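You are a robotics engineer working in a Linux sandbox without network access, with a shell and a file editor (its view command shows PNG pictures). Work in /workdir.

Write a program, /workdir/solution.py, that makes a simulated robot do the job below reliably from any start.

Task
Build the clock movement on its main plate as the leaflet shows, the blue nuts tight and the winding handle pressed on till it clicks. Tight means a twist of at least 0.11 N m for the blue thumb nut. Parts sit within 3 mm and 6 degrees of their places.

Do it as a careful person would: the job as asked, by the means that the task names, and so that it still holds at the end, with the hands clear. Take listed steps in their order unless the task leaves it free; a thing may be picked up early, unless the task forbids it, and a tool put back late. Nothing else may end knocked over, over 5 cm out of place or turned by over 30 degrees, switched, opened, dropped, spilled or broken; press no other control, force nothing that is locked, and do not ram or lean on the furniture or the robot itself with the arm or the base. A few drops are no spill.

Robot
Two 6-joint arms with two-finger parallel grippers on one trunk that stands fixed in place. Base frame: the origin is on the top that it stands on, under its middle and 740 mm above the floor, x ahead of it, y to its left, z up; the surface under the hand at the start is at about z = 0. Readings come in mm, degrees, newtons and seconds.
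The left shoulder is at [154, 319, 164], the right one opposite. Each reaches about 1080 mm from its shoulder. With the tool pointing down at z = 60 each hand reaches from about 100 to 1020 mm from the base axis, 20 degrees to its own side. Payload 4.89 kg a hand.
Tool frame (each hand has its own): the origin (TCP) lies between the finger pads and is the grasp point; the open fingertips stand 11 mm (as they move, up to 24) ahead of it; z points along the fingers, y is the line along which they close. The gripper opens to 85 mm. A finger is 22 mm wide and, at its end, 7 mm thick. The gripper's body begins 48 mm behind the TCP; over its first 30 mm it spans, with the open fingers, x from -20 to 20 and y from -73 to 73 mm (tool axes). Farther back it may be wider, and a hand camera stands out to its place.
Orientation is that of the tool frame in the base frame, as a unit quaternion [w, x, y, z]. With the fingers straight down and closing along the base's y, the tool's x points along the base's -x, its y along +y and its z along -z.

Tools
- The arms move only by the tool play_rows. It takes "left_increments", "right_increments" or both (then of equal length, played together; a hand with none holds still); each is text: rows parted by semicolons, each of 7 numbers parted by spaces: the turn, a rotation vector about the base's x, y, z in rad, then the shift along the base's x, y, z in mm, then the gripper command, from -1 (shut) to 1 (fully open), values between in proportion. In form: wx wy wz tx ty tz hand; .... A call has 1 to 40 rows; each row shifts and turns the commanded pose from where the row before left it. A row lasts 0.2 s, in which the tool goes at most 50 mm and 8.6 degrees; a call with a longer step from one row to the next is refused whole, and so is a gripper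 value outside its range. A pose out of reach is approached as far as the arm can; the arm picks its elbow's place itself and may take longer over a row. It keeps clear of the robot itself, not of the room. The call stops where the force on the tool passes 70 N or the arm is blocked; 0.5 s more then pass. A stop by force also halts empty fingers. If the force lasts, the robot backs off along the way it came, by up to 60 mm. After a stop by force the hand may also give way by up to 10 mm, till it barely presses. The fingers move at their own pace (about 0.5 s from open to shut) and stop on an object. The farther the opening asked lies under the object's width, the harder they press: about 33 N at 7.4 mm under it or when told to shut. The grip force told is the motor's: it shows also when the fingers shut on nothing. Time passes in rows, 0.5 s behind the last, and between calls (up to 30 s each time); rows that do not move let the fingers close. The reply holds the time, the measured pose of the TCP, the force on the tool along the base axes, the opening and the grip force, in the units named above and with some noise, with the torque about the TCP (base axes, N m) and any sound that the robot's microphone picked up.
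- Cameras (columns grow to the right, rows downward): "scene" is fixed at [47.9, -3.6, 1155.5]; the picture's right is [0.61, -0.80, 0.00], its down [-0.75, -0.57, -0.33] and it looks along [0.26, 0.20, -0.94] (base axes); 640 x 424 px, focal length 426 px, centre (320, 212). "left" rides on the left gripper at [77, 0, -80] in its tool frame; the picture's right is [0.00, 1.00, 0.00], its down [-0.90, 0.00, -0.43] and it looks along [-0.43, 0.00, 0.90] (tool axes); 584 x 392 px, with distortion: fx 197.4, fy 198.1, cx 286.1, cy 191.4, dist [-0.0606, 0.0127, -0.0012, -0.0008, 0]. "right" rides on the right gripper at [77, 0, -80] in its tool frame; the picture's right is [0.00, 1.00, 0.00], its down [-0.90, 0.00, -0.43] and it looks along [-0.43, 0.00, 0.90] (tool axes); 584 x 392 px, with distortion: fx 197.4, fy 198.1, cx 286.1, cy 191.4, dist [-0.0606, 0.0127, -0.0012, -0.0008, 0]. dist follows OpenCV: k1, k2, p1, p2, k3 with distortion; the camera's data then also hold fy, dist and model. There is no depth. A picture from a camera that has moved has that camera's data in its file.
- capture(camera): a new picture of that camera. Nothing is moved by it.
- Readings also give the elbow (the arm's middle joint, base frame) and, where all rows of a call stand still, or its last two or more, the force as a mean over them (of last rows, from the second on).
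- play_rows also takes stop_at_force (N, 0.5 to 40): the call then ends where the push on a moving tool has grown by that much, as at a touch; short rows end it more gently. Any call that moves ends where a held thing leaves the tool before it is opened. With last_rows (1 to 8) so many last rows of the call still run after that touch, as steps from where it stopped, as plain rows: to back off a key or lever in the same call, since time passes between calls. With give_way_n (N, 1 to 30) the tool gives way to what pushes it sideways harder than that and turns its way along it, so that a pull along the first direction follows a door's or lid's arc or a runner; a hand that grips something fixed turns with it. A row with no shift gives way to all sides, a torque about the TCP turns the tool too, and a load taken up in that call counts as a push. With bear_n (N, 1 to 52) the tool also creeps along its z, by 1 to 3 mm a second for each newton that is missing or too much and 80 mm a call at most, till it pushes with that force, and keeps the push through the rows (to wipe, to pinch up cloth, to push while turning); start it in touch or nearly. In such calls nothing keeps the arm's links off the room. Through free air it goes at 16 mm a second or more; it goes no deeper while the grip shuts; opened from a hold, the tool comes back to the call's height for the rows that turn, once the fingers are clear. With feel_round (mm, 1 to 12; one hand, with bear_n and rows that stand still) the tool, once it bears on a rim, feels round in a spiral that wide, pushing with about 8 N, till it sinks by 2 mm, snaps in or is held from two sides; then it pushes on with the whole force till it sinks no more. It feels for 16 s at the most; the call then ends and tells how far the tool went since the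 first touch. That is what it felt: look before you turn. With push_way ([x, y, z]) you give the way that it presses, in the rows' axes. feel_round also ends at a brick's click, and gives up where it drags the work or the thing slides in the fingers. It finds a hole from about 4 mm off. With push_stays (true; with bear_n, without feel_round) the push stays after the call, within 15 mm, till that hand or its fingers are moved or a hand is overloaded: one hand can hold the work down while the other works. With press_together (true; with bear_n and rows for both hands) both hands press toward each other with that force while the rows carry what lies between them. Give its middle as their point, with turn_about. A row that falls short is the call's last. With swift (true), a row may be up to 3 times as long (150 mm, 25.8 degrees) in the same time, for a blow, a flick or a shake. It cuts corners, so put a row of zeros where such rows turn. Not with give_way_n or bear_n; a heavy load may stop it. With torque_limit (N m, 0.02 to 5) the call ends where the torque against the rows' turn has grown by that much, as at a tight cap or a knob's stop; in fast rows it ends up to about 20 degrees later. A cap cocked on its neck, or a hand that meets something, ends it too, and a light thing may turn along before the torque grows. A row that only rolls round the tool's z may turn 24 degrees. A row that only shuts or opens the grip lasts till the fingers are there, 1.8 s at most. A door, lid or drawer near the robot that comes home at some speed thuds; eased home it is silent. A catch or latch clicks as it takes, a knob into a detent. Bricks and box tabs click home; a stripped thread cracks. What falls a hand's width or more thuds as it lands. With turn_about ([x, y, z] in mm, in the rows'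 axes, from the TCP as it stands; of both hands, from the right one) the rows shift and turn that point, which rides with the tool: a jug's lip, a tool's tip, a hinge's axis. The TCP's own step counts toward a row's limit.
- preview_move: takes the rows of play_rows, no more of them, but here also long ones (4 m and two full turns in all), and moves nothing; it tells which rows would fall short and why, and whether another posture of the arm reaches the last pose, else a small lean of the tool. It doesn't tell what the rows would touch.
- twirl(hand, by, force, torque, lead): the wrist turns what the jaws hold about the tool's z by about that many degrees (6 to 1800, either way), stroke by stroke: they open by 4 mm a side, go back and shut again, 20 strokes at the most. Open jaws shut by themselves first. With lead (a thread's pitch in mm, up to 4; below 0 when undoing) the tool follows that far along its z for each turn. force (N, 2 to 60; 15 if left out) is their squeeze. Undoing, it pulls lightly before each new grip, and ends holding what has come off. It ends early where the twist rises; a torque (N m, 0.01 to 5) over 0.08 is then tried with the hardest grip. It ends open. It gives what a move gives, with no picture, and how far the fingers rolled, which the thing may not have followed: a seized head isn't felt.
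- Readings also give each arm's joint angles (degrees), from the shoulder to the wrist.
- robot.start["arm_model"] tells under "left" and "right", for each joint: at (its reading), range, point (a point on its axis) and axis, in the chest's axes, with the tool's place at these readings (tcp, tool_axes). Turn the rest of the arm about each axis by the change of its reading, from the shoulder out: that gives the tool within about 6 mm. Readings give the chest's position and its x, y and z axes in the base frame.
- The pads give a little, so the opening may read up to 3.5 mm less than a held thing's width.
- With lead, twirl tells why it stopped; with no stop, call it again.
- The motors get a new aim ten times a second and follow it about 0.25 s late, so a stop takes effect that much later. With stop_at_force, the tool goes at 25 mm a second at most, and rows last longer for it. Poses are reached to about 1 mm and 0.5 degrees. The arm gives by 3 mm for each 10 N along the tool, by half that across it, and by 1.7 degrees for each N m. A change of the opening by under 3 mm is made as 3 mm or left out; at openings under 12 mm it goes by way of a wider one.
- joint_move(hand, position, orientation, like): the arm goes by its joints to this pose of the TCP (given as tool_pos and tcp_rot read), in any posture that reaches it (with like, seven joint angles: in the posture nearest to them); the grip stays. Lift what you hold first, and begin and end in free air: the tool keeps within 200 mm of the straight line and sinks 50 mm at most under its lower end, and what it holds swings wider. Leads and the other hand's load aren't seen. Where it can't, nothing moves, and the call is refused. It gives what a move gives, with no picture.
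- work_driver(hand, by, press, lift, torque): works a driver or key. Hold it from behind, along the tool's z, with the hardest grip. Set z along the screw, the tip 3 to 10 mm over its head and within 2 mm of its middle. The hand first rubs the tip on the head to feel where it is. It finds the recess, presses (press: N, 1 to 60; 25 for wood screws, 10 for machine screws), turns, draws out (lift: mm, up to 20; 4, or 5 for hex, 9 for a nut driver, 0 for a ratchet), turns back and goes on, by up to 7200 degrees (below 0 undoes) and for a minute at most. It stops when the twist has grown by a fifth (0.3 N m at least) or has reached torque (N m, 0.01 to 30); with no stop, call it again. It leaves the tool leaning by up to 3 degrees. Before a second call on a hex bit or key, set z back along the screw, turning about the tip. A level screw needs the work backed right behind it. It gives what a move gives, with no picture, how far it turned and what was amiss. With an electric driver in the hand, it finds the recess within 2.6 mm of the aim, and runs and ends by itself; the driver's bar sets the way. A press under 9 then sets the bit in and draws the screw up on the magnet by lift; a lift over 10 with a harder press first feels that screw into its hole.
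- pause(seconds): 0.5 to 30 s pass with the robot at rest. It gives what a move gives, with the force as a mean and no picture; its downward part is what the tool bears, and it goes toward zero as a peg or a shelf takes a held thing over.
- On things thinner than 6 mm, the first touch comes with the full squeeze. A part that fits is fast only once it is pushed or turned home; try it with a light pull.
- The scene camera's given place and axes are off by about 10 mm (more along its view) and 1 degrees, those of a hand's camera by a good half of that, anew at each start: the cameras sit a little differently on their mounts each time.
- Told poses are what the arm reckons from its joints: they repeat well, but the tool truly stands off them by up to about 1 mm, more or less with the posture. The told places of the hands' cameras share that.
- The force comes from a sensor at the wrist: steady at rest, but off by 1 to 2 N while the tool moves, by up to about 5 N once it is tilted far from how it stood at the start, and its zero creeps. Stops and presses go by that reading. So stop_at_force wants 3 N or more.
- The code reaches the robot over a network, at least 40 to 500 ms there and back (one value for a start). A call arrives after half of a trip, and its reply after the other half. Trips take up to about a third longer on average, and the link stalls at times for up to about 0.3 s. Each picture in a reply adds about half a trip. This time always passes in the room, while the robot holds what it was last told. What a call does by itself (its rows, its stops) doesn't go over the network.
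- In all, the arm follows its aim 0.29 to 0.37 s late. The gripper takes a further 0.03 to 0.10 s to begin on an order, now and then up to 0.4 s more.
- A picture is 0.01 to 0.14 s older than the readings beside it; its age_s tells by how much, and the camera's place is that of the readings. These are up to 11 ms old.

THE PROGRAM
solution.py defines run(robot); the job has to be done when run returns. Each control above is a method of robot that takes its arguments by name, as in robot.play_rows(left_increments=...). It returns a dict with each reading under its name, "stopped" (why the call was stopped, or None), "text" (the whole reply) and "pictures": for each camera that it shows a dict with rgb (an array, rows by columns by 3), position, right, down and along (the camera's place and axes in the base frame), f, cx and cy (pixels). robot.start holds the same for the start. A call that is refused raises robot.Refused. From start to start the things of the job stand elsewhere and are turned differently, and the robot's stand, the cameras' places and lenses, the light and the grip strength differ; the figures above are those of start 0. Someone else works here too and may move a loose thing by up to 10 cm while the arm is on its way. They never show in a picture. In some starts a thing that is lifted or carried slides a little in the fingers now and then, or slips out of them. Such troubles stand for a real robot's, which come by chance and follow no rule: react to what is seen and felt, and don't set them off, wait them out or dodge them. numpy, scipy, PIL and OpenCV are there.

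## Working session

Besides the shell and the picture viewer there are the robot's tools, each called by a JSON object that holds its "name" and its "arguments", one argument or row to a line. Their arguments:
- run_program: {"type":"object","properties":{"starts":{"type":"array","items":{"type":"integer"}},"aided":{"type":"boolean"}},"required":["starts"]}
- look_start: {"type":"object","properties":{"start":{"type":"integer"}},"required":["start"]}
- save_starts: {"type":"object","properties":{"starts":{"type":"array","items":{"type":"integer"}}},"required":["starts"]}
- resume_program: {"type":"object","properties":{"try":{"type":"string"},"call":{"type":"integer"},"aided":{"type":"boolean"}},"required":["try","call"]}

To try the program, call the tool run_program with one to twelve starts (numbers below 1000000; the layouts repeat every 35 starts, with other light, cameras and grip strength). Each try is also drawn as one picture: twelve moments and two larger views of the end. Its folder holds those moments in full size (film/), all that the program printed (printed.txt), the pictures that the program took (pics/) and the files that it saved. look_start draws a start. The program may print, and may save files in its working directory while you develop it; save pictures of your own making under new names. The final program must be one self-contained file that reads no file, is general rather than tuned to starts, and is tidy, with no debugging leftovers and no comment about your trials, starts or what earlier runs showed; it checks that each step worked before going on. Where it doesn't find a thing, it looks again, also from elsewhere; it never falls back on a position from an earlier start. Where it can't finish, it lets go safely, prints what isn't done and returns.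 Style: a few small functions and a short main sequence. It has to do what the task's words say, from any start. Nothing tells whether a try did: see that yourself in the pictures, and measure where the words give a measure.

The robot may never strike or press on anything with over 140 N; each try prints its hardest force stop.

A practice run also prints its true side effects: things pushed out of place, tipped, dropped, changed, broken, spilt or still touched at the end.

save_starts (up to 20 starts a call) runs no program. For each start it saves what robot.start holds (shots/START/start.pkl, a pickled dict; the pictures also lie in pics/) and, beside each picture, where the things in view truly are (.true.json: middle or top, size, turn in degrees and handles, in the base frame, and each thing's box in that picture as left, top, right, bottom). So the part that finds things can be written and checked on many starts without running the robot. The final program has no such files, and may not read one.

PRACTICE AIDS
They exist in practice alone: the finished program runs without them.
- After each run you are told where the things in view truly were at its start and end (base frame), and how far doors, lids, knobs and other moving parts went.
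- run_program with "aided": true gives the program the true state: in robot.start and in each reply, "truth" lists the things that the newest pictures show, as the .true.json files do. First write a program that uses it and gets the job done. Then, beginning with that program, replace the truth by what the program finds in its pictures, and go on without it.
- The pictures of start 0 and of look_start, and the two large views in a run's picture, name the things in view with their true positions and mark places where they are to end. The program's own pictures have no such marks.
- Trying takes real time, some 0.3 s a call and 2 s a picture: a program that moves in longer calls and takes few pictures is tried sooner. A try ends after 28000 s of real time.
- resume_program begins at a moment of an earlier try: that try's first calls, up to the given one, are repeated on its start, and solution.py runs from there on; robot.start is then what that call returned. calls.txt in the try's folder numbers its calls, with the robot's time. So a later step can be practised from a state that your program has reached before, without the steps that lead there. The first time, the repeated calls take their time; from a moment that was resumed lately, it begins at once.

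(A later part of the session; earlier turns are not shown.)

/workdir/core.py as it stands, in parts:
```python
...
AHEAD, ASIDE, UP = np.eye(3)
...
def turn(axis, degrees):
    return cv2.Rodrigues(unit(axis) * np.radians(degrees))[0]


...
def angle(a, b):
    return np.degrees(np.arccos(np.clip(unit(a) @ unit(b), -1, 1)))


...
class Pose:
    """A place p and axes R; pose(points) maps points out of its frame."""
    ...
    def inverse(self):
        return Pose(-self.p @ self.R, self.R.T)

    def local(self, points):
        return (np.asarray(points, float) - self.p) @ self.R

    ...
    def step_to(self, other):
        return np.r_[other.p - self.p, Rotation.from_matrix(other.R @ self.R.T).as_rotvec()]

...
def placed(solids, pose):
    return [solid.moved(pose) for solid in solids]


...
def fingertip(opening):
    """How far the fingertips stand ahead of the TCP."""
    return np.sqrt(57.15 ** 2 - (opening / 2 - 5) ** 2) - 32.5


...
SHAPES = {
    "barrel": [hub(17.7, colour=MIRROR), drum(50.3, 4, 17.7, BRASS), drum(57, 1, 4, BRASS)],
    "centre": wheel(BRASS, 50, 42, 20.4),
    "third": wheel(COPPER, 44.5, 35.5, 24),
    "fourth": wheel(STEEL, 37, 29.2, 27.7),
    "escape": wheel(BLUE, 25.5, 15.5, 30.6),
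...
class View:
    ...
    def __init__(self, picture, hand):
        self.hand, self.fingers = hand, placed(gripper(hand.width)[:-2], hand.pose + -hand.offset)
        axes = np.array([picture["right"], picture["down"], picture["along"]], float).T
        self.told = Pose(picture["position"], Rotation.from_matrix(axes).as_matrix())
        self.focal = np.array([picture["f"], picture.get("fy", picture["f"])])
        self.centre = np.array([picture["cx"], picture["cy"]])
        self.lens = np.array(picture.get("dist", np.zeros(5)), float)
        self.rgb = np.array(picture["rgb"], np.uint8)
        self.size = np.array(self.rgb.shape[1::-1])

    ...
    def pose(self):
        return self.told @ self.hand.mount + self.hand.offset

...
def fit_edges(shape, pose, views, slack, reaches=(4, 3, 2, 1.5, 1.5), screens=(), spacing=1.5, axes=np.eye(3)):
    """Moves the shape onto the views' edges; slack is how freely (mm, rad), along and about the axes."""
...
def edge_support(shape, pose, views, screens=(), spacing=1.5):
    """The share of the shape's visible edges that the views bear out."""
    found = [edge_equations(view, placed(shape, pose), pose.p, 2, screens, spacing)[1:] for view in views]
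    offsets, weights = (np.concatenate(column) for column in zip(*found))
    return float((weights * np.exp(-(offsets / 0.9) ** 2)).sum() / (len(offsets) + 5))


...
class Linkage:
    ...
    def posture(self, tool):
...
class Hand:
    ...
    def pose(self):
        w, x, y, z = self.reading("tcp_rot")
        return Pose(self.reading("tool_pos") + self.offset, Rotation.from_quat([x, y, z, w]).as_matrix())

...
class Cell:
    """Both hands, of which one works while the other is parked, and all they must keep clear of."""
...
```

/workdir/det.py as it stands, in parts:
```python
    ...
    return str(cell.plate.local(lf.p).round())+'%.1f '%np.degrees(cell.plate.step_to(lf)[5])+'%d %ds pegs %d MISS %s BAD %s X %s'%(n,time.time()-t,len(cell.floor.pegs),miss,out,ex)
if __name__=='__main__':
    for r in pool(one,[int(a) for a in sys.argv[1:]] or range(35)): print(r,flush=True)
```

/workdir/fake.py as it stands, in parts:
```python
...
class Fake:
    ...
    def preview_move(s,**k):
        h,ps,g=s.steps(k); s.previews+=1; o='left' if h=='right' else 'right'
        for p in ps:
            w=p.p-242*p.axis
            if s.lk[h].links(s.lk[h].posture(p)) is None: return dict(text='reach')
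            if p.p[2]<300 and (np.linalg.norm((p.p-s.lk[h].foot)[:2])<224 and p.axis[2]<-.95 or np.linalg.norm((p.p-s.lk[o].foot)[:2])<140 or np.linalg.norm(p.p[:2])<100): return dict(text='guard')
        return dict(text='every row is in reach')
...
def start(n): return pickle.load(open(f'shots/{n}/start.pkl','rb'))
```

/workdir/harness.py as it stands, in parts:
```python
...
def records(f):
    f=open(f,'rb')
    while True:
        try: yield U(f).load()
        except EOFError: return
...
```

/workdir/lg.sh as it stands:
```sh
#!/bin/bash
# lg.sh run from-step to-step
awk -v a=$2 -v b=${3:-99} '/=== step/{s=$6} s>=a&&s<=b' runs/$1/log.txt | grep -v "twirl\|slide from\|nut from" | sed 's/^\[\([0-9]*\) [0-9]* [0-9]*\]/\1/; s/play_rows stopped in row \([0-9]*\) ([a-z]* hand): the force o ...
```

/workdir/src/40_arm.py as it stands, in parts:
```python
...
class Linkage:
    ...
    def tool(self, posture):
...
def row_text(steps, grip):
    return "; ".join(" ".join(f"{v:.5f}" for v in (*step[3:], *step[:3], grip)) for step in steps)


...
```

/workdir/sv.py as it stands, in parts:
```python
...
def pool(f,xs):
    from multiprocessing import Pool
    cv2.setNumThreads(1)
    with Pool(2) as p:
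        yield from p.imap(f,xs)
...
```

```bash
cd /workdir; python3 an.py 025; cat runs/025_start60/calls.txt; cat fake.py
```

```text
## 025_start25
138 1 pillar | took pillar [445.8 -714.4 19.3] t0 su0.68 true[-0.8 0.4 2.7] t0 w 12.4
142 1 pillar | hold [-0.8 -0.1 -0. ] [0. -0. -0.] w 12.4 su 0.65 true[-0.8 1.2 2.5] t1 <right relay t0 [328.4 -728.3 0. ] c2.1 w11.7/21.7 s0/0
163 2 pillar | took pillar [328.3 -728.1 18.7] t0 su0.68 true[-0.3 1.1 3.3] t0 w 12.4
167 2 pillar | hold [-0.6 -0.2 -0. ] [-0. 0. -0.] w 12.4 su 0.65 true[-0.5 1.2 3.8] t1 <right relay t0 [448.4 -710.5 0. ] c1.8 w11.7/21.7 s0/0
187 3 pillar | took pillar [448.9 -709.9 17.7] t0 su0.68 true[-0.9 0.9 4.3] t0 w 11.6
191 3 pillar | hold [-1.2 -0.4 -0. ] [0. 0. 0.] w 11.6 su 0.54 true[-1.5 2. 4.2] t1 <right relay t0 [328.4 -728.3 0. ] c2.1 w11.7/21.7 s0/0
204 4 pillar | took pillar [327.4 -728.2 16.4] t0 su0.68 true[-0.4 2.2 5.6] t0 w 12.4
208 4 pillar | hold [-0.8 -0.3 -0. ] [0. -0. 0.] w 12.4 su 0.56 true[-1.4 2.5 6.3] t1 <right relay t0 [448.4 -710.5 0. ] c1.8 w11.7/21.7 s0/0
229 5 pillar | took pillar [447.3 -709.4 17.8] t0 su0.68 true[-0.3 1.4 4.2] t0 w 12.4
230 5 pillar | * row 5 (right hand): the held thing left the tool; the comma [447.2 -709. 77.7] F [-0.8 -0.3 -0.4] w 0.0
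230 5 pillar | PRINT the lift was cut short: stopped in row 5 (right hand): the held thing left the tool; the commanded pose is now the measured one
333 9 nut | PRINT the grip on the nut missed
344 10 nut | PRINT the nut is not where it was thought to be
472 14 centre | hold [-0.5 -0.4 0. ] [0. -0. -0.] w 11.6 su 0.40 true[0.9 -0.8 -0.1] t4 <left relay t0 [67.8 -257.1 0. ] c5.2 w11.7/21.7 s5/50
554 18 centre | took centre [61.9 -149.4 22.4] t0 su0.49 true[0.1 -1.6 -1.4] t0 w 11.6
558 18 centre | hold [0.8 -0.1 0. ] [-0. -0. 0.] w 11.6 su 0.54 true[0.8 -1.7 -2.4] t1 <left relay t0 [67.8 -257.1 0. ] c2.1 w11.7/21.7 s0/0
602 20 centre | hold [0.2 -0.3 0. ] [0. 0. -0.] w 12.4 su 0.54 true[0.6 -2.2 -0.7] t1 <left relay t0 [67.8 -257.1 0. ] c2.1 w11.7/21.7 s0/0
## 025_start60
File "/workdir/harness.py", line 82, in main
Cell(r); exec(open('/workdir/'+cfg['script']).read(),dict(globals(),cell=S.cell,robot=r))
~~~~^^^^^^^^^^^^^^^^^^^^^^^^^^^^^^^^^^^^^^^^^^^^^^^^^^^^^^^^^^^^^^^^^^^^^^^^^^^^
File "<string>", line 1, in <module>
File "/workdir/harness.py", line 53, in g
r=f(*a,**k)
File "/workdir/core.py", line 1271, in survey
cell.use(left)
~~~~~~~~^^^^^^
File "/workdir/core.py", line 1114, in use
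self.park()
~~~~~~~~~^^
File "/workdir/core.py", line 1110, in park
raise Trouble(f"the {self.hand.side} arm could not be parked")
core.Trouble: the right arm could not be parked

## 025_start61
183 3 pillar | took pillar [460.5 -424.8 19.8] t0 su0.73 true[-0.5 -0.2 2.2] t0 w 11.7
187 3 pillar | hold [-0.4 -0.8 -0. ] [0. 0. -0.] w 11.7 su 0.66 true[-0.9 -1.8 2.5] t1 <right relay t0 [439.4 -110.1 8. ] c3.1 w11.7/21.7 s0/0
205 4 pillar | took pillar [439.2 -111. 27.4] t0 su0.73 true[-1.2 -1. 2.6] t0 w 12.5
209 4 pillar | hold [-0.9 -0.1 -0. ] [0. -0. -0.] w 12.5 su 0.66 true[-1. -0.3 2.6] t1 <right relay t0 [460.3 -425.1 0. ] c2.4 w11.7/21.7 s0/0
228 5 pillar | took pillar [458.9 -424.7 19.1] t0 su0.73 true[-0.9 -0.3 2.9] t0 w 11.7
232 5 pillar | hold [0.1 -0.4 -0. ] [0. 0. -0.] w 11.7 su 0.67 true[-1.4 -2.9 3. ] t0 <right relay t0 [439.4 -110.1 8. ] c3.1 w11.7/21.7 s0/0
253 6 pillar | took pillar [439.3 -110.8 27.2] t0 su0.73 true[-0.3 -2.2 2.8] t0 w 11.7
257 6 pillar | hold [-1.5 -0.5 -0. ] [0. -0. 0.] w 11.7 su 0.62 true[-1.4 0.1 2.8] t0 <right relay t0 [460.3 -425.1 0. ] c2.4 w11.7/21.7 s0/0
326 9 nut | took nut [81.4 144.6 8.6] t0 su0.83 true[0.6 -0.6 -1.6] t0 w 17.9
354 10 nut | hold [-0.1 -0.9 0. ] [-0. 0. -0.] w 17.2 su 0.72 true[2. 0.1 -2.4] t0 <right relay t0 [73.4 127. 0. ] c1.8 w17.5/27.5 s0/0
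374 11 nut | took nut [75.3 126.9 9. ] t0 su0.83 true[-0.3 0.1 -2. ] t0 w 17.2
378 11 nut | hold [0.7 -0.2 0. ] [-0. -0. 0.] w 17.2 su 0.78 true[0.5 0.9 -2.7] t1 <right relay t0 [58.5 211. 0. ] c2.1 w17.5/27.5 s0/0
422 13 nut | took nut [80.6 117.6 8.6] t0 su0.83 true[0.4 0.4 -1.6] t0 w 17.9
426 13 nut | hold [0.5 -0.2 0. ] [-0. -0. 0.] w 17.9 su 0.82 true[0.5 0.4 -2.6] t0 <right relay t0 [58.5 202. 0. ] c2.1 w17.5/27.5 s0/0
## 025_start62
186 2 pillar | took pillar [390.1 -335.2 19.2] t0 su0.73 true[-1.1 0.2 2.8] t0 w 11.7
190 2 pillar | hold [-0.7 -0.4 -0. ] [0. 0. 0.] w 11.7 su 0.65 true[-1.4 -0.6 2.5] t1 <right relay t0 [475.6 -340.9 0. ] c2.6 w11.7/21.7 s0/0
211 3 pillar | took pillar [475.1 -340.6 17.5] t0 su0.73 true[-1.1 0.6 4.5] t0 w 12.3
215 3 pillar | hold [-0.1 -0.8 0. ] [0. 0. -0.] w 12.3 su 0.59 true[-1.9 -1.7 4.2] t1 <right relay t0 [439.5 13. 8. ] c3.1 w11.7/21.7 s0/0
232 4 pillar | took pillar [437.8 12.2 28. ] t0 su0.73 true[-0.8 -0.2 2. ] t0 w 12.3
253 5 pillar | took pillar [475.6 -340.7 19.1] t0 su0.73 true[-0.6 -0.3 2.9] t0 w 12.0
257 5 pillar | hold [-0.6 -0.8 -0. ] [0. 0. 0.] w 12.0 su 0.64 true[-1.8 -0.7 3.2] t0 <right relay t0 [439.5 13. 8. ] c3.1 w11.7/21.7 s0/0
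278 6 pillar | took pillar [439.1 12.8 27.3] t0 su0.73 true[-1.1 -0.8 2.7] t0 w 11.7
282 6 pillar | hold [-0.8 -0.4 -0. ] [0. -0. -0.] w 11.7 su 0.66 true[-0.9 0.4 2.6] t1 <right relay t0 [475.6 -340.9 0. ] c2.7 w11.7/21.7 s0/0
621 15 centre | no plan
677 18 centre | * row 10 (right hand): the held thing left the tool; the comm [149. -1.8 75.8] F [-0.8 -0.3 0.9] w 0.0
677 18 centre | PRINT the way was cut short: stopped in row 10 (right hand): the held thing left the tool; the commanded pose is now the measured one
## 025_start63
144 1 pillar | took pillar [469.9 -430.9 18.6] t0 su0.72 true[-2.9 -0.1 3.4] t0 w 12.6
148 1 pillar | hold [-1.1 -0. -0. ] [-0. 0. 0.] w 12.6 su 0.64 true[-4. -1.3 3.6] t1 <right relay t0 [456. -196.7 0. ] c2.9 w11.7/21.7 s0/0
169 2 pillar | took pillar [455.3 -195.3 16.9] t0 su0.72 true[-3.3 -1.7 5.1] t0 w 12.6
173 2 pillar | hold [-0.7 -0.1 -0. ] [0. -0. 0.] w 12.6 su 0.56 true[-4. 0.9 5.5] t0 <right relay t0 [468.3 -430.7 0. ] c2.3 w11.7/21.7 s0/0
191 3 pillar | took pillar [467.7 -430. 18.1] t0 su0.72 true[-2.7 0. 3.9] t0 w 11.5
195 3 pillar | hold [-0.7 0.6 -0. ] [-0. 0. -0.] w 11.5 su 0.64 true[-3.5 -0.6 4.5] t0 <right relay t0 [456. -196.7 0. ] c2.9 w11.7/21.7 s0/0
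213 4 pillar | took pillar [454.9 -197.2 17.7] t0 su0.72 true[-2.9 -1.8 4.3] t0 w 12.6
216 4 pillar | * row 10 (right hand): the held thing left the tool; the comm [476.5 -389.8 81.5] F [0.5 0.1 0.2] w 0.0
216 4 pillar | PRINT the way was cut short: stopped in row 10 (right hand): the held thing left the tool; the commanded pose is now the measured one
263 6 pillar | took pillar [441. -96.5 26.3] t0 su0.73 true[-2. -1.5 3.7] t0 w 11.5
267 6 pillar | hold [-0.9 0.3 -0. ] [-0. 0. 0.] w 11.5 su 0.60 true[-3.1 -1.1 4.2] t1 <right relay t0 [456. -196.7 0. ] c2.5 w11.7/21.7 s0/0
349 9 nut | hold [-2. 0.3 -0. ] [0. 0. -0.] w 17.0 su 0.69 <right relay t0 [80.6 102.8 0. ] c3.1 w17.5/27.5 s0/0
484 14 centre | hold [0.6 0.3 0. ] [-0. 0. 0.] w 11.5 su 0.34 true[-1.1 1.5 -0.2] t6 <right relay t0 [143.4 276.9 0. ] c3.8 w11.7/21.7 s18/40
493 14 centre | PRINT no way was found
541 16 centre | took centre [54.1 246.2 24.9] t0 su0.59 true[-0.1 0.8 -3.9] t0 w 12.6
545 16 centre | hold [0.4 0.2 0. ] [0. -0. 0.] w 12.6 su 0.54 true[0.3 0.4 -4.2] t2 <right relay t0 [158.4 258.9 0. ] c2.4 w11.7/21.7 s0/0
567 17 centre | took centre [158.8 257.8 25.4] t0 su0.59 true[0.2 0.2 -4.4] t0 w 12.6
571 17 centre | hold [0.3 0.5 0. ] [-0. -0. -0.] w 12.6 su 0.47 true[-0.3 0.7 -5. ] t0 <right relay t0 [59.4 258.8 0. ] c2.3 w11.7/21.7 s0/0
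589 18 centre | took centre [59.5 259.4 23.2] t0 su0.59 true[-0.5 0.6 -2.2] t0 w 11.8
593 18 centre | hold [0.9 0.8 0. ] [-0. -0. 0.] w 11.8 su 0.59 true[-0.4 0.4 -2.6] t1 <right relay t0 [164.4 252.9 0. ] c2.5 w11.7/21.7 s0/0
615 19 centre | took centre [165.8 254.1 22.7] t0 su0.59 true[-0.8 -0.1 -1.7] t0 w 11.5
641 20 centre | took centre [59.5 259. 24. ] t0 su0.59 true[-0.5 0. -3. ] t0 w 11.5
645 20 centre | hold [1.1 0.8 0. ] [-0. -0. -0.] w 11.5 su 0.55 true[-0.3 0.4 -3.8] t1 <right relay t0 [161.4 255.9 0. ] c2.5 w11.7/21.7 s0/0
## 025_start64
141 1 pillar | took pillar [456.3 -420.6 20.1] t0 su0.69 true[-1.3 -0.4 1.9] t0 w 11.5
145 1 pillar | hold [0.2 0. 0. ] [0. -0. -0.] w 11.5 su 0.69 true[-0.5 -1.8 2.2] t1 <right relay t0 [86.3 129.8 0. ] c3.1 w11.7/21.7 s0/0
170 2 pillar | hold [0.1 0.1 0. ] [0. -0. 0.] w 12.2 su 0.60 true[0.1 -1.6 2. ] t1 <right relay t0 [74.5 228.8 0. ] c1.8 w11.7/21.7 s0/0
187 3 pillar | took pillar [75.5 228.7 19.7] t0 su0.69 true[-0.5 -1.7 2.3] t0 w 11.5
191 3 pillar | hold [-0.4 -0.2 0. ] [0. -0. -0.] w 11.5 su 0.72 true[-0.8 -2.2 2.3] t0 <right relay t0 [86.3 129.8 0. ] c1.8 w11.7/21.7 s0/0
212 4 pillar | took pillar [86.1 130. 19.6] t0 su0.69 true[-0.1 -2. 2.4] t0 w 12.2
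216 4 pillar | hold [-0.3 0.3 0. ] [-0. -0. 0.] w 12.2 su 0.67 true[0.2 -2.3 1.9] t1 <right relay t0 [74.5 228.8 0. ] c1.8 w11.7/21.7 s0/0
237 5 pillar | took pillar [75.3 228.7 19.5] t1 su0.69 true[-0.3 -1.7 2.5] t0 w 11.5
241 5 pillar | hold [-0.7 -0. -0. ] [0. 0. -0.] w 11.5 su 0.70 true[-1.4 -1.8 2.6] t0 <right relay t0 [86.3 129.8 0. ] c1.7 w11.7/21.7 s1/0
262 6 pillar | took pillar [85.3 129.9 19.2] t0 su0.69 true[-0.3 -1.9 2.8] t0 w 12.2
266 6 pillar | hold [-0.6 0.2 -0. ] [-0. -0. 0.] w 12.2 su 0.64 true[0.3 -2.1 3. ] t0 <right relay t0 [74.5 228.8 0. ] c1.8 w11.7/21.7 s0/0
407 12 nut | PRINT the grip on the nut missed
418 13 nut | PRINT the nut is not where it was thought to be
441 14 centre | hold [1.7 -0.2 0. ] [-0. 0. 0.] w 11.5 su 0.34 true[0.9 1.6 -8.7] t0 <right relay t0 [104.4 156.7 0. ] c3.1 w11.7/21.7 s0/0
462 15 centre | took centre [105.2 157.5 23.7] t0 su0.62 true[-0.2 0.5 -2.7] t0 w 12.2
466 15 centre | hold [0.5 0.9 0. ] [-0. -0. -0.] w 12.2 su 0.56 true[-0.7 1.3 -3.3] t0 <right relay t0 [128.7 285.7 0. ] c2.9 w11.7/21.7 s0/0
484 16 centre | took centre [126.8 287.3 23.5] t0 su0.62 true[0.2 0.7 -2.5] t0 w 12.2
488 16 centre | hold [0.7 -0.3 0. ] [0. -0. -0.] w 12.2 su 0.58 true[1.1 1.6 -3.1] t0 <right relay t0 [104.4 156.7 0. ] c2.4 w11.7/21.7 s0/0
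506 17 centre | took centre [104.6 157.4 23.3] t0 su0.62 true[0.4 0.6 -2.3] t0 w 12.2
531 18 centre | took centre [128.1 285.2 23.5] t0 su0.62 true[-0.1 0.8 -2.5] t0 w 12.2
535 18 centre | hold [0.3 -0.5 0. ] [0. 0. 0.] w 12.2 su 0.61 true[0.8 1.4 -2.5] t1 <right relay t0 [104.4 156.7 0. ] c2.4 w11.7/21.7 s0/0
557 19 centre | took centre [104.7 157.6 23.8] t0 su0.62 true[0.3 1.4 -2.8] t0 w 11.5
561 19 centre | hold [-0.2 1.3 0. ] [-0. -0. 0.] w 11.5 su 0.51 true[-0.4 1.3 -2.9] t1 <right relay t0 [128.7 285.7 0. ] c2.9 w11.7/21.7 s0/0
579 20 centre | took centre [127.8 286.1 23.1] t0 su0.62 true[0.2 0.9 -2.1] t0 w 11.5
1 0.4 s preview_move
2 4.9 s play_rows
3 5.0 s preview_move
4 5.1 s preview_move
5 5.2 s preview_move
6 5.2 s preview_move
7 5.3 s preview_move
8 5.4 s preview_move
9 5.5 s preview_move
"""kinematic stand-in for the robot (offline planning tests)"""
import pickle,numpy as np
from core import *
class Fake:
    class Refused(Exception): pass
    def __init__(s,start):
        s.start=start; s.state={k:v for k,v in start.items() if k.startswith(('left_','right_'))}; s.lk={h:Linkage(start,h) for h in('left','right')}
        s.rows=0; s.previews=0; s.trace=[]
    def pose(s,h):
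        w,x,y,z=s.state[h+'_tcp_rot']; return Pose(s.state[h+'_tool_pos'],Rotation.from_quat([x,y,z,w]).as_matrix())
    def steps(s,k):
        h='left' if 'left_increments' in k else 'right'
        r=np.array([[float(v) for v in t.split()] for t in k[h+'_increments'].split(';')]); p=s.pose(h); out=[]
        for v in r: p=p.nudged(np.r_[v[3:6],v[:3]]); out.append(p)
        return h,out,r[-1,6]
    def play_rows(s,**k):
        h,ps,g=s.steps(k); p=ps[-1]; s.rows+=len(ps); s.trace+=[(h,q) for q in ps]
        s.state[h+'_tool_pos']=list(p.p); s.state[h+'_tcp_rot']=list(np.roll(Rotation.from_matrix(p.R).as_quat(),1)); s.state[h+'_grip_width']=(g+1)*42.5
        return dict(s.state,stopped=None)
    def preview_move(s,**k):
        h,ps,g=s.steps(k); s.previews+=1; o='left' if h=='right' else 'right'
        for p in ps:
            w=p.p-242*p.axis
            if s.lk[h].links(s.lk[h].posture(p)) is None: return dict(text='reach')
            if p.p[2]<300 and (np.linalg.norm((p.p-s.lk[h].foot)[:2])<224 and p.axis[2]<-.95 or np.linalg.norm((p.p-s.lk[o].foot)[:2])<140 or np.linalg.norm(p.p[:2])<100): return dict(text='guard')
        return dict(text='every row is in reach')
    def capture(s,camera):
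        return dict(pictures={camera:s.start['pictures'][camera]})
def start(n): return pickle.load(open(f'shots/{n}/start.pkl','rb'))
```

{"name": "save_starts", "arguments": {
  "starts": [60,95,130,70,71,72,73,74,75,76,77,78,79,80,81,82,83,84,85,86]
}}

```text
shots/60: start.pkl, pics/000_scene.true.json, pics/000_right.true.json, pics/000_left.true.json
shots/95: start.pkl, pics/000_scene.true.json, pics/000_right.true.json, pics/000_left.true.json
shots/130: start.pkl, pics/000_scene.true.json, pics/000_right.true.json, pics/000_left.true.json
shots/70: start.pkl, pics/000_scene.true.json, pics/000_right.true.json, pics/000_left.true.json
shots/71: start.pkl, pics/000_scene.true.json, pics/000_right.true.json, pics/000_left.true.json
shots/72: start.pkl, pics/000_scene.true.json, pics/000_right.true.json, pics/000_left.true.json
shots/73: start.pkl, pics/000_scene.true.json, pics/000_right.true.json, pics/000_left.true.json
shots/74: start.pkl, pics/000_scene.true.json, pics/000_right.true.json, pics/000_left.true.json
shots/75: start.pkl, pics/000_scene.true.json, pics/000_right.true.json, pics/000_left.true.json
shots/76: start.pkl, pics/000_scene.true.json, pics/000_right.true.json, pics/000_left.true.json
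shots/77: start.pkl, pics/000_scene.true.json, pics/000_right.true.json, pics/000_left.true.json
shots/78: start.pkl, pics/000_scene.true.json, pics/000_right.true.json, pics/000_left.true.json
shots/79: start.pkl, pics/000_scene.true.json, pics/000_right.true.json, pics/000_left.true.json
shots/80: start.pkl, pics/000_scene.true.json, pics/000_right.true.json, pics/000_left.true.json
shots/81: start.pkl, pics/000_scene.true.json, pics/000_right.true.json, pics/000_left.true.json
shots/82: start.pkl, pics/000_scene.true.json, pics/000_right.true.json, pics/000_left.true.json
shots/83: start.pkl, pics/000_scene.true.json, pics/000_right.true.json, pics/000_left.true.json
shots/84: start.pkl, pics/000_scene.true.json, pics/000_right.true.json, pics/000_left.true.json
shots/85: start.pkl, pics/000_scene.true.json, pics/000_right.true.json, pics/000_left.true.json
shots/86: start.pkl, pics/000_scene.true.json, pics/000_right.true.json, pics/000_left.true.json
```

```bash
cd /workdir && cat > t1.py <<'E'
from core import *
import fake,glob
np.set_printoptions(precision=0,suppress=True,linewidth=200)
for n in [0,25,60,95,130]+list(range(70,87)):
    s=fake.start(n); c=Cell(fake.Fake(s))
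    print(n,*[(h.linkage.foot,h.pose.p,h.linkage.posture(h.pose)[[0,1,2,5]]) for h in c.hands].__str__().replace('array','').split('  '),s['right_joint angles'] if n in(25,60) else '', s['pictures']['scene']['position'])
E
python3 t1.py | sed 's/[().,]//g' | cut -c1-230; ./lg.sh 025_start63 14 15 | head -30;  ./lg.sh 025_start25 9 11 | head -20
```

```text
0 [[ 60 420 164] [479 627 333] [-43 447 575 43] [ 60 -420 164] [472 50 290] [ 36 610 532 36]]  [  48   -4 1156]
25 [[ 60 420 164] [471 -52 289] [ 37 611 531 -37] [ 60 -420 164] [ 556 -574 323] [-32 502 565 -32]] [-322 14 00 921 935 900 -322] [-102  -38  830]
60 [[ 60 420 164] [381 -77 354] [ 44 576 596 -44] [ 60 -420 164] [ 310 -781 362] [-73 418 604 -73]] [-731 -99 00 968 869 900 -732] [-209  212  819]
95 [[ 60 420 164] [384 -61 284] [ 43 564 526 -43] [ 60 -420 164] [ 283 -762 280] [-76 385 521 -76]]  [-73 246 857]
130 [[ 60 420 164] [466 -88 324] [ 39 636 566 -40] [ 60 -420 164] [ 296 -770 347] [-74 399 589 -74]]  [ 36 222 913]
70 [[ 60 420 164] [468 608 350] [-42 429 592 42] [ 60 -420 164] [388 12 339] [ 39 525 581 39]]  [-22 919 764]
71 [[ 60 420 164] [658 369 320] [ -8 586 562  8] [ 60 -420 164] [ 534 -172 352] [ 13 519 594 13]]  [ 101 -223 1071]
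72 [[ 60 420 164] [455 507 285] [-32 382 527 32] [ 60 -420 164] [387 34 358] [ 40 543 600 40]]  [  56  207 1023]
73 [[ 60 420 164] [497 261 346] [ 3 445 588 -3] [ 60 -420 164] [ 607 -250 317] [ 4 557 559  4]]  [-92   6 829]
74 [[ 60 420 164] [561 -25 322] [ 30 656 564 -30] [ 60 -420 164] [ 281 -760 337] [-76 384 579 -76]]  [-333  332  572]
75 [[ 60 420 164] [468 77 372] [ 25 516 614 -26] [ 60 -420 164] [ 483 -286 347] [ 0 424 589  0]]  [-114   33 1036]
76 [[ 60 420 164] [504 246 326] [ 5 458 568 -5] [ 60 -420 164] [ 625 -248 313] [ 4 575 555  4]]  [  30  156 1021]
77 [[ 60 420 164] [562 432 298] [-17 484 540 17] [ 60 -420 164] [559 -52 331] [ 24 605 573 24]]  [  77 -186 1054]
78 [[ 60 420 164] [615 438 284] [-16 539 526 16] [ 60 -420 164] [ 566 -197 357] [ 10 537 599 10]]  [  96  -60 1121]
79 [[ 60 420 164] [530 185 351] [ 12 508 593 -12] [ 60 -420 164] [ 532 -179 287] [ 12 512 529 12]]  [  37 -150 1084]
80 [[ 60 420 164] [550 458 278] [-20 472 520 20] [ 60 -420 164] [467 -86 350] [ 25 509 592 25]]  [ -94   17 1092]
81 [[ 60 420 164] [551 380 309] [-11 474 551 11] [ 60 -420 164] [558 -62 323] [ 23 598 565 23]]  [  24  146 1134]
82 [[ 60 420 164] [562 318 282] [ -4 495 524  4] [ 60 -420 164] [ 509 -236 330] [ 6 467 572  6]]  [  76  -69 1054]
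83 [[ 60 420 164] [522 206 381] [ 10 491 623 -10] [ 60 -420 164] [ 500 -254 328] [ 4 451 570  4]]  [-26 -88 983]
84 [[ 60 420 164] [466 482 368] [-28 388 610 28] [ 60 -420 164] [386 45 336] [ 41 552 578 41]]  [-154  -53 1055]
85 [[ 60 420 164] [584 248 280] [ 4 535 522 -4] [ 60 -420 164] [ 623 -274 291] [ 1 566 533  1]]  [ -69  -11 1093]
86 [[ 60 420 164] [456 383 300] [-14 374 542 14] [ 60 -420 164] [558 -52 279] [ 24 605 521 24]]  [  -9  -32 1025]
438 === step 14 centre
447 stock 3 ['centre [216.5 60.8 22. ] t58 su0.50 true[-1.5 -0.8 -1. ] t58']
452 plan right relay t0 [143.4 276.9 0. ] c3.8 w11.7/21.7 s18/40 tip [-2.6 1.5 32.8]
462 took centre [216.5 60.8 22. ] t58 su0.50 true[-1.5 -0.8 -1. ] t58 w 11.8
484 hold [0.6 0.3 0. ] [-0. 0. 0.] w 11.5 su 0.34 true[-1.1 1.5 -0.2] t6
490 * touch r13 [143.9 264.1 52.4] F [-0.1 0.5 -0.7] w 11.5
493 put down centre [143.6 277.1 21.5] t0 su0.50
493 PRINT no way was found
495 === step 15 centre
504 stock 3 ['centre [142.8 281.7 20.8] t0 su0.59 true[-0.8 -0.7 0.2] t0']
506 plan right relay t0 [53.4 246.8 0. ] c2.4 w11.7/21.7 s0/0 tip [0. 0. 30.3]
516 took centre [142.8 281.7 21. ] t0 su0.59 true[-0.8 -0.7 0. ] t0 w 12.6
520 hold [0. 0.7 -0. ] [-0. -0. 0.] w 12.6 su 0.60 true[-0.4 -1. 0.3] t1
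526 * touch r13 [54.8 247.6 54.6] F [0.4 -0.4 0.7] w 12.6
529 put down centre [54.3 247.7 20.7] t0 su0.59
320 === step 9 nut
322 plan right relay t0 [466.5 -614.5 0. ] c2.3 w17.5/27.5 s0/0 tip [0. 0. 1.8]
333 PRINT the grip on the nut missed
335 === step 10 nut
344 stock 3 ['pillar [437.5 -736.3 6.7] t88 su0.74 true[0.5 -0.7 -0.7] t90'] miss ['nut']
344 PRINT the nut is not where it was thought to be
346 === step 11 nut
355 stock 3 ['nut [437.8 -373.3 14.4] t0 su0.84 true[0.2 -0.7 0.6] t0'] miss ['nut']
357 plan right relay t0 [466.5 -614.5 0. ] c2.5 w17.5/27.5 s0/0 tip [0. 0. 1.8]
363 took nut [437.8 -373.4 14.4] t0 su0.84 true[0.2 -0.6 0.6] t0 w 18.0
367 hold [-0.1 -0.7 -0. ] [-0. -0. 0.] w 18.0 su 0.69 true[0.3 -0.7 -0.1] t0
370 * touch r13 [466.7 -613.9 26.1] F [-0.2 -0.7 0.6] w 18.0
373 put down nut [466.6 -614.6 6.6] t0 su0.84
```

```bash
cd /workdir && cat > s2.py <<'E'
h=cell.hand
for po in (RAISED,PARKED):
    g=h.linkage.tool(po); poses=h.linkage.arc(h.pose,g)
    rows=row_text([a.step_to(b) for a,b in zip(poses,poses[1:])],1)
    print(len(poses),robot.preview_move(right_increments=rows)['text'][:500])
    print(cell.go(g),h.pose.p,h.reply['right_joint angles'],h.linkage.posture(h.pose))
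print(robot.start['left_joint angles'],robot.start['left_elbow'])
E
echo '{"script":"s2.py"}' > dev.json
```

```text
(no output)
```

{"name": "run_program", "arguments": {
  "starts": [60],
  "aided": true
}}

```text
start 60: the program ran to its end; ended at 6 s after 11 calls; force stops 0; side effects: none; picture: runs/027_start60/film.png
truly, at the start (base frame, mm): mainspring barrel middle [101.0, -47.0, 21.0], turned 8.0 degrees; centre wheel middle [199.0, -348.0, 18.0], turned 144.0 degrees; third wheel middle [164.0, -209.0, 21.0], turned 178.0 degrees; fourth wheel middle [397.0, -151.0, 29.0], turned -130.0 degrees; escape wheel middle [349.0, -48.0, 29.0], turned 111.0 degrees; pallet fork middle [398.0, 14.0, 21.0], turned 14.0 degrees; balance wheel middle [273.0, -194.0, 16.0], turned 32.0 degrees; ratchet wheel middle [449.0, 18.0, 6.0], turned 73.0 degrees; barrel bridge middle [327.0, -556.0, 20.0], turned -75.0 degrees; train bridge middle [173.0, -621.0, 20.0], turned -75.0 degrees; brass pillar middle [497.0, -440.0, 30.0], turned -174.0 degrees; brass pillar middle [491.0, -400.0, 30.0], turned 145.0 degrees; brass pillar middle [521.0, -365.0, 16.0], turned 88.0 degrees; brass pillar middle [327.0, -436.0, 28.0], turned -13.0 degrees; blue thumb nut middle [438.0, -374.0, 15.0], turned 68.0 degrees; blue thumb nut middle [363.0, -328.0, 13.0], turned 156.0 degrees
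truly, at the end (base frame, mm): mainspring barrel middle [101.0, -47.0, 21.0], turned 8.0 degrees; centre wheel middle [199.0, -348.0, 18.0], turned 144.0 degrees; third wheel middle [164.0, -209.0, 21.0], turned 178.0 degrees; fourth wheel middle [397.0, -151.0, 29.0], turned -130.0 degrees; escape wheel middle [349.0, -48.0, 29.0], turned 111.0 degrees; pallet fork middle [398.0, 14.0, 21.0], turned 14.0 degrees; balance wheel middle [273.0, -194.0, 16.0], turned 32.0 degrees; ratchet wheel middle [449.0, 18.0, 6.0], turned 73.0 degrees; barrel bridge middle [327.0, -556.0, 20.0], turned -75.0 degrees; train bridge middle [173.0, -621.0, 20.0], turned -75.0 degrees; brass pillar middle [497.0, -440.0, 30.0], turned -174.0 degrees; brass pillar middle [491.0, -400.0, 30.0], turned 145.0 degrees; brass pillar middle [521.0, -365.0, 16.0], turned 88.0 degrees; brass pillar middle [327.0, -436.0, 28.0], turned -13.0 degrees; blue thumb nut middle [438.0, -374.0, 15.0], turned 68.0 degrees; blue thumb nut middle [363.0, -328.0, 13.0], turned 156.0 degrees
17 every row is in reach
True [ 371.2 -164.6  638.6] [19.9, 2.3, 0.0, 39.7, 42.2, 90.0, -0.2] [ 20.  378.7 880.6  89.8  90.   -0.1]
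12 right hand would fall short: row 1 (row 1: the arm would meet the other arm; short by 48.0 mm and 6.0 degrees; another posture of the arm reaches the last pose)
False [ 371.2 -164.6  638.6] [19.9, 2.3, 0.0, 39.7, 42.2, 90.0, -0.2] [ 20.  378.7 880.6  89.8  90.   -0.1]
[44.1, 11.5, 0.0, 76.3, 87.8, 90.0, 44.1] [115.9, 355.9, 580.8]
rss 92 cpu 1 built 0 calls 11 sim 5 real 5
```

```bash
cd /workdir && cat > t2.py <<'E'
import harness,glob,sys,time
from core import *
from sv import pool
np.set_printoptions(precision=1,suppress=True,linewidth=200)
def fit_hold(hand,view,kind,held):
    pads = Pose((0, 0, fingertip(hand.width) - 5))
    shape, tool = placed(kind.shape, pads.inverse() @ held), hand.pose @ pads
    def fitted(drop, lean, give):
        start = tool @ Pose((0, 0, drop), turn(ASIDE, lean))
        slack = (1, 0.5, 0.03 + give, 1e-4, 1e-4 + give / 15, 1e-4 if kind.is_round else 0.01)
        pose = fit_edges(shape, start, [view], slack, (3, 2, 1.5), axes=tool.R)
        return edge_support(shape, pose, [view]), pose
    s0,p0=fitted(0,0,0)
    F=[fitted(d,0,0) for d in (2.5,5,7.5,10,12.5)]; s1,p1=max(F,key=lambda x:x[0])
    G=[fitted(d,l,1.5) for d in (0,5) for l in (-20,-10,0,10,20)]; s2,p2=max(G,key=lambda x:x[0])
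    f=lambda p:hand.pose.inverse() @ p @ pads.inverse() @ held
    return (s0,s1,s2),[f(p) for p in(p0,p1,p2)]
def one(f):
    out=[]
    try:
      for r in harness.records(f):
        if r['tag']!='hold': continue
        v=r['view']; k=r['kind']; h=v.hand; pads=Pose((0,0,fingertip(h.width)-5)); T=r['fitted']
        if h.pose.tilt<179 or (h.pose@T).tilt>3: continue
        row=[k.name,f[5:16],r['call']]
        for drop,lean in((0,0),(3.5,0),(8.5,0),(2,8),(0,-15)):
            prior=(pads@Pose((0,0,drop),turn(ASIDE,lean))@pads.inverse()).inverse()@T
            s,P=fit_hold(h,v,k,prior); at=np.r_[T.local(pads.p)[:2],0]
            row.append((s,[np.r_[p(at)-T(at),angle(p.axis,T.axis)] for p in P]))
        out.append(row)
    except EOFError: pass
    except Exception as e: print(e)
    return out
if __name__=='__main__':
    R=[x for o in pool(one,glob.glob('runs/02[14]*/rec.pkl')) for x in o]; import pickle; pickle.dump(R,open('v/hold.pkl','wb'))
    for name in SHAPES:
        r=[x for x in R if x[0]==name]; print(name,len(r))
        for i,t in enumerate(('none','d3.5','d8.5','t8','t-15')):
            s=np.array([x[3+i][0] for x in r]); e=np.array([x[3+i][1] for x in r]); mm=lambda a:'%.2f..%.2f'%(a.min(),a.max())
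            print('  ',t,'s0',mm(s[:,0]),'s1-s0',mm(s[:,1]-s[:,0]),'s2-max',mm(s[:,2]-s[:,:2].max(1)),'|ex|',np.abs(e[...,0]).max(0),'tilt2 %.0f'%e[:,2,3].max())
E
export OMP_NUM_THREADS=1 OPENBLAS_NUM_THREADS=1; time python3 t2.py
```

```text
barrel 10
   none s0 0.46..0.59 s1-s0 -0.16..-0.12 s2-max 0.02..0.07 |ex| [0.1 0.7 1.5] tilt2 3
   d3.5 s0 0.44..0.56 s1-s0 0.02..0.11 s2-max 0.00..0.05 |ex| [1.6 0.7 1.8] tilt2 4
   d8.5 s0 0.26..0.38 s1-s0 0.15..0.28 s2-max -0.09..0.03 |ex| [1.8 0.7 9.4] tilt2 21
   t8 s0 0.27..0.45 s1-s0 -0.05..0.10 s2-max 0.09..0.20 |ex| [5.8 6.4 1.5] tilt2 4
   t-15 s0 0.19..0.26 s1-s0 -0.04..0.08 s2-max 0.28..0.39 |ex| [10.3 11.1  1.5] tilt2 3
centre 10
   none s0 0.52..0.59 s1-s0 -0.12..-0.02 s2-max 0.00..0.05 |ex| [0.  1.2 2.2] tilt2 4
   d3.5 s0 0.46..0.58 s1-s0 0.02..0.11 s2-max -0.01..0.03 |ex| [2.  0.8 1.8] tilt2 4
   d8.5 s0 0.27..0.35 s1-s0 0.22..0.32 s2-max -0.05..0.02 |ex| [0.7 0.8 1.5] tilt2 6
   t8 s0 0.45..0.51 s1-s0 -0.09..0.01 s2-max 0.06..0.14 |ex| [3.4 4.7 1.8] tilt2 4
   t-15 s0 0.38..0.47 s1-s0 -0.05..0.04 s2-max 0.08..0.16 |ex| [9.7 8.5 2.7] tilt2 5
third 10
   none s0 0.54..0.60 s1-s0 -0.15..-0.08 s2-max 0.02..0.09 |ex| [0.1 1.3 1.8] tilt2 2
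   d3.5 s0 0.49..0.60 s1-s0 -0.01..0.08 s2-max -0.00..0.04 |ex| [1.9 0.6 1.6] tilt2 2
   d8.5 s0 0.24..0.30 s1-s0 0.30..0.38 s2-max -0.04..0.02 |ex| [1.  1.8 1.4] tilt2 6
   t8 s0 0.44..0.50 s1-s0 -0.10..-0.03 s2-max 0.11..0.21 |ex| [4.  5.5 2. ] tilt2 2
   t-15 s0 0.38..0.46 s1-s0 -0.00..0.08 s2-max 0.12..0.20 |ex| [9.8 8.8 1.9] tilt2 2
fourth 10
   none s0 0.42..0.60 s1-s0 -0.21..-0.07 s2-max -0.02..0.04 |ex| [0.2 1.4 1.7] tilt2 3
   d3.5 s0 0.26..0.56 s1-s0 -0.02..0.31 s2-max -0.03..0.01 |ex| [2.2 0.7 3.9] tilt2 7
   d8.5 s0 0.24..0.34 s1-s0 0.15..0.30 s2-max -0.12..-0.01 |ex| [0.9 2.2 4. ] tilt2 9
   t8 s0 0.38..0.49 s1-s0 -0.08..0.01 s2-max 0.04..0.17 |ex| [ 4.5  5.3 18.9] tilt2 32
   t-15 s0 0.34..0.48 s1-s0 -0.04..0.05 s2-max 0.06..0.13 |ex| [10.2  9.3  2.9] tilt2 5
escape 10
   none s0 0.43..0.63 s1-s0 -0.18..-0.01 s2-max -0.01..0.05 |ex| [0.1 1.4 3.6] tilt2 5
   d3.5 s0 0.29..0.48 s1-s0 0.13..0.23 s2-max 0.01..0.03 |ex| [0.7 0.8 2.5] tilt2 3
   d8.5 s0 0.32..0.40 s1-s0 0.08..0.25 s2-max -0.15..-0.05 |ex| [ 0.8  0.8 10.6] tilt2 20
   t8 s0 0.37..0.47 s1-s0 -0.02..0.03 s2-max 0.09..0.19 |ex| [4.9 5.8 1.5] tilt2 3
   t-15 s0 0.32..0.47 s1-s0 -0.06..0.02 s2-max 0.11..0.21 |ex| [10.6  9.9  3.4] tilt2 5
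fork 10
   none s0 0.46..0.67 s1-s0 -0.19..-0.00 s2-max 0.00..0.04 |ex| [0.2 1.7 4.5] tilt2 7
   d3.5 s0 0.32..0.43 s1-s0 0.14..0.28 s2-max 0.00..0.03 |ex| [1. 1. 4.] tilt2 7
   d8.5 s0 0.33..0.44 s1-s0 0.08..0.28 s2-max -0.14..-0.01 |ex| [0.5 1.  4. ] tilt2 8
   t8 s0 0.43..0.56 s1-s0 -0.04..0.01 s2-max 0.05..0.16 |ex| [4.8 5.7 3. ] tilt2 6
   t-15 s0 0.36..0.56 s1-s0 -0.03..0.03 s2-max 0.08..0.22 |ex| [11.1 10.   3.8] tilt2 6
balance 8
   none s0 0.50..0.61 s1-s0 -0.22..-0.08 s2-max -0.00..0.01 |ex| [0.  1.2 1.2] tilt2 1
   d3.5 s0 0.36..0.47 s1-s0 0.10..0.19 s2-max 0.01..0.03 |ex| [0.8 1.2 1.3] tilt2 1
   d8.5 s0 0.28..0.41 s1-s0 0.14..0.22 s2-max -0.12..-0.05 |ex| [0.3 1.2 6.6] tilt2 12
   t8 s0 0.37..0.49 s1-s0 -0.02..0.04 s2-max 0.03..0.07 |ex| [5.2 6.1 3.7] tilt2 6
   t-15 s0 0.37..0.50 s1-s0 -0.05..0.02 s2-max 0.10..0.19 |ex| [10.1  9.6  1.2] tilt2 1
pillar 30
   none s0 0.51..0.75 s1-s0 -0.13..0.04 s2-max -0.03..0.04 |ex| [0.2 1.6 1.2] tilt2 2
   d3.5 s0 0.37..0.57 s1-s0 0.10..0.24 s2-max -0.01..0.03 |ex| [1.3 1.  1. ] tilt2 1
   d8.5 s0 0.25..0.53 s1-s0 0.12..0.36 s2-max -0.15..-0.02 |ex| [1.2 1.  4.6] tilt2 10
   t8 s0 0.44..0.69 s1-s0 -0.04..0.13 s2-max -0.05..0.19 |ex| [5.3 6.3 4.2] tilt2 7
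   t-15 s0 0.27..0.48 s1-s0 -0.06..0.07 s2-max 0.13..0.38 |ex| [10.2 10.5  1.3] tilt2 2
nut 26
   none s0 0.61..0.84 s1-s0 -0.14..0.01 s2-max -0.01..0.02 |ex| [0.1 1.9 0.4] tilt2 1
   d3.5 s0 0.12..0.69 s1-s0 0.12..0.57 s2-max -0.01..0.03 |ex| [2.3 1.2 0.9] tilt2 1
   d8.5 s0 0.20..0.42 s1-s0 0.30..0.48 s2-max -0.17..0.00 |ex| [0.5 1.2 0.9] tilt2 8
   t8 s0 0.46..0.62 s1-s0 -0.00..0.10 s2-max 0.04..0.25 |ex| [0.5 1.6 1.1] tilt2 2
   t-15 s0 0.34..0.51 s1-s0 -0.23..-0.01 s2-max 0.16..0.40 |ex| [2.3 2.7 0.7] tilt2 3
ratchet 6
   none s0 0.50..0.64 s1-s0 -0.09..0.00 s2-max 0.00..0.02 |ex| [0.  1.7 0.2] tilt2 1
   d3.5 s0 0.15..0.39 s1-s0 0.16..0.43 s2-max -0.01..0.02 |ex| [1.6 1.  0.5] tilt2 1
   d8.5 s0 0.18..0.20 s1-s0 0.32..0.45 s2-max -0.18..-0.01 |ex| [0.9 1.  0.5] tilt2 11
   t8 s0 0.45..0.53 s1-s0 -0.09..0.02 s2-max 0.01..0.19 |ex| [0.6 1.8 1. ] tilt2 2
   t-15 s0 0.34..0.53 s1-s0 -0.03..0.04 s2-max 0.04..0.17 |ex| [3.  2.1 0.9] tilt2 5
handle 5
   none s0 0.56..0.69 s1-s0 -0.08..-0.03 s2-max -0.00..0.03 |ex| [0.1 1.1 0.3] tilt2 1
   d3.5 s0 0.44..0.52 s1-s0 0.04..0.23 s2-max -0.02..0.14 |ex| [1.3 0.5 3. ] tilt2 9
   d8.5 s0 0.47..0.64 s1-s0 -0.05..0.21 s2-max -0.02..0.08 |ex| [0.2 0.5 4. ] tilt2 19
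   t8 s0 0.58..0.70 s1-s0 -0.14..-0.05 s2-max 0.00..0.07 |ex| [3.1 3.8 2.5] tilt2 8
   t-15 s0 0.35..0.44 s1-s0 -0.03..0.13 s2-max 0.15..0.27 |ex| [6.4 6.1 1.4] tilt2 3
barrel bridge 7
   none s0 0.57..0.68 s1-s0 -0.12..-0.03 s2-max 0.00..0.02 |ex| [0.1 0.4 0.2] tilt2 0
   d3.5 s0 0.39..0.52 s1-s0 0.10..0.16 s2-max -0.01..0.07 |ex| [0.3 0.4 0.3] tilt2 2
   d8.5 s0 0.26..0.37 s1-s0 0.25..0.29 s2-max -0.05..-0.01 |ex| [0.8 0.4 0.2] tilt2 4
   t8 s0 0.39..0.56 s1-s0 -0.10..-0.05 s2-max 0.08..0.21 |ex| [0.7 1.  0.3] tilt2 1
   t-15 s0 0.20..0.25 s1-s0 0.06..0.16 s2-max 0.23..0.34 |ex| [1.5 1.6 0.2] tilt2 1
train bridge 7
   none s0 0.58..0.66 s1-s0 -0.33..-0.18 s2-max 0.00..0.05 |ex| [0.  0.9 0.5] tilt2 1
   d3.5 s0 0.30..0.40 s1-s0 0.17..0.31 s2-max 0.05..0.10 |ex| [1.2 1.1 0.6] tilt2 1
   d8.5 s0 0.12..0.35 s1-s0 0.24..0.45 s2-max -0.26..-0.11 |ex| [0.6 1.1 0.5] tilt2 9
   t8 s0 0.39..0.47 s1-s0 -0.05..0.06 s2-max 0.15..0.29 |ex| [0.8 1.4 0.4] tilt2 1
   t-15 s0 0.18..0.30 s1-s0 0.01..0.10 s2-max 0.31..0.42 |ex| [1.8 1.  0.6] tilt2 1
real	0m43.405s
user	1m22.327s
sys	0m0.402s
```

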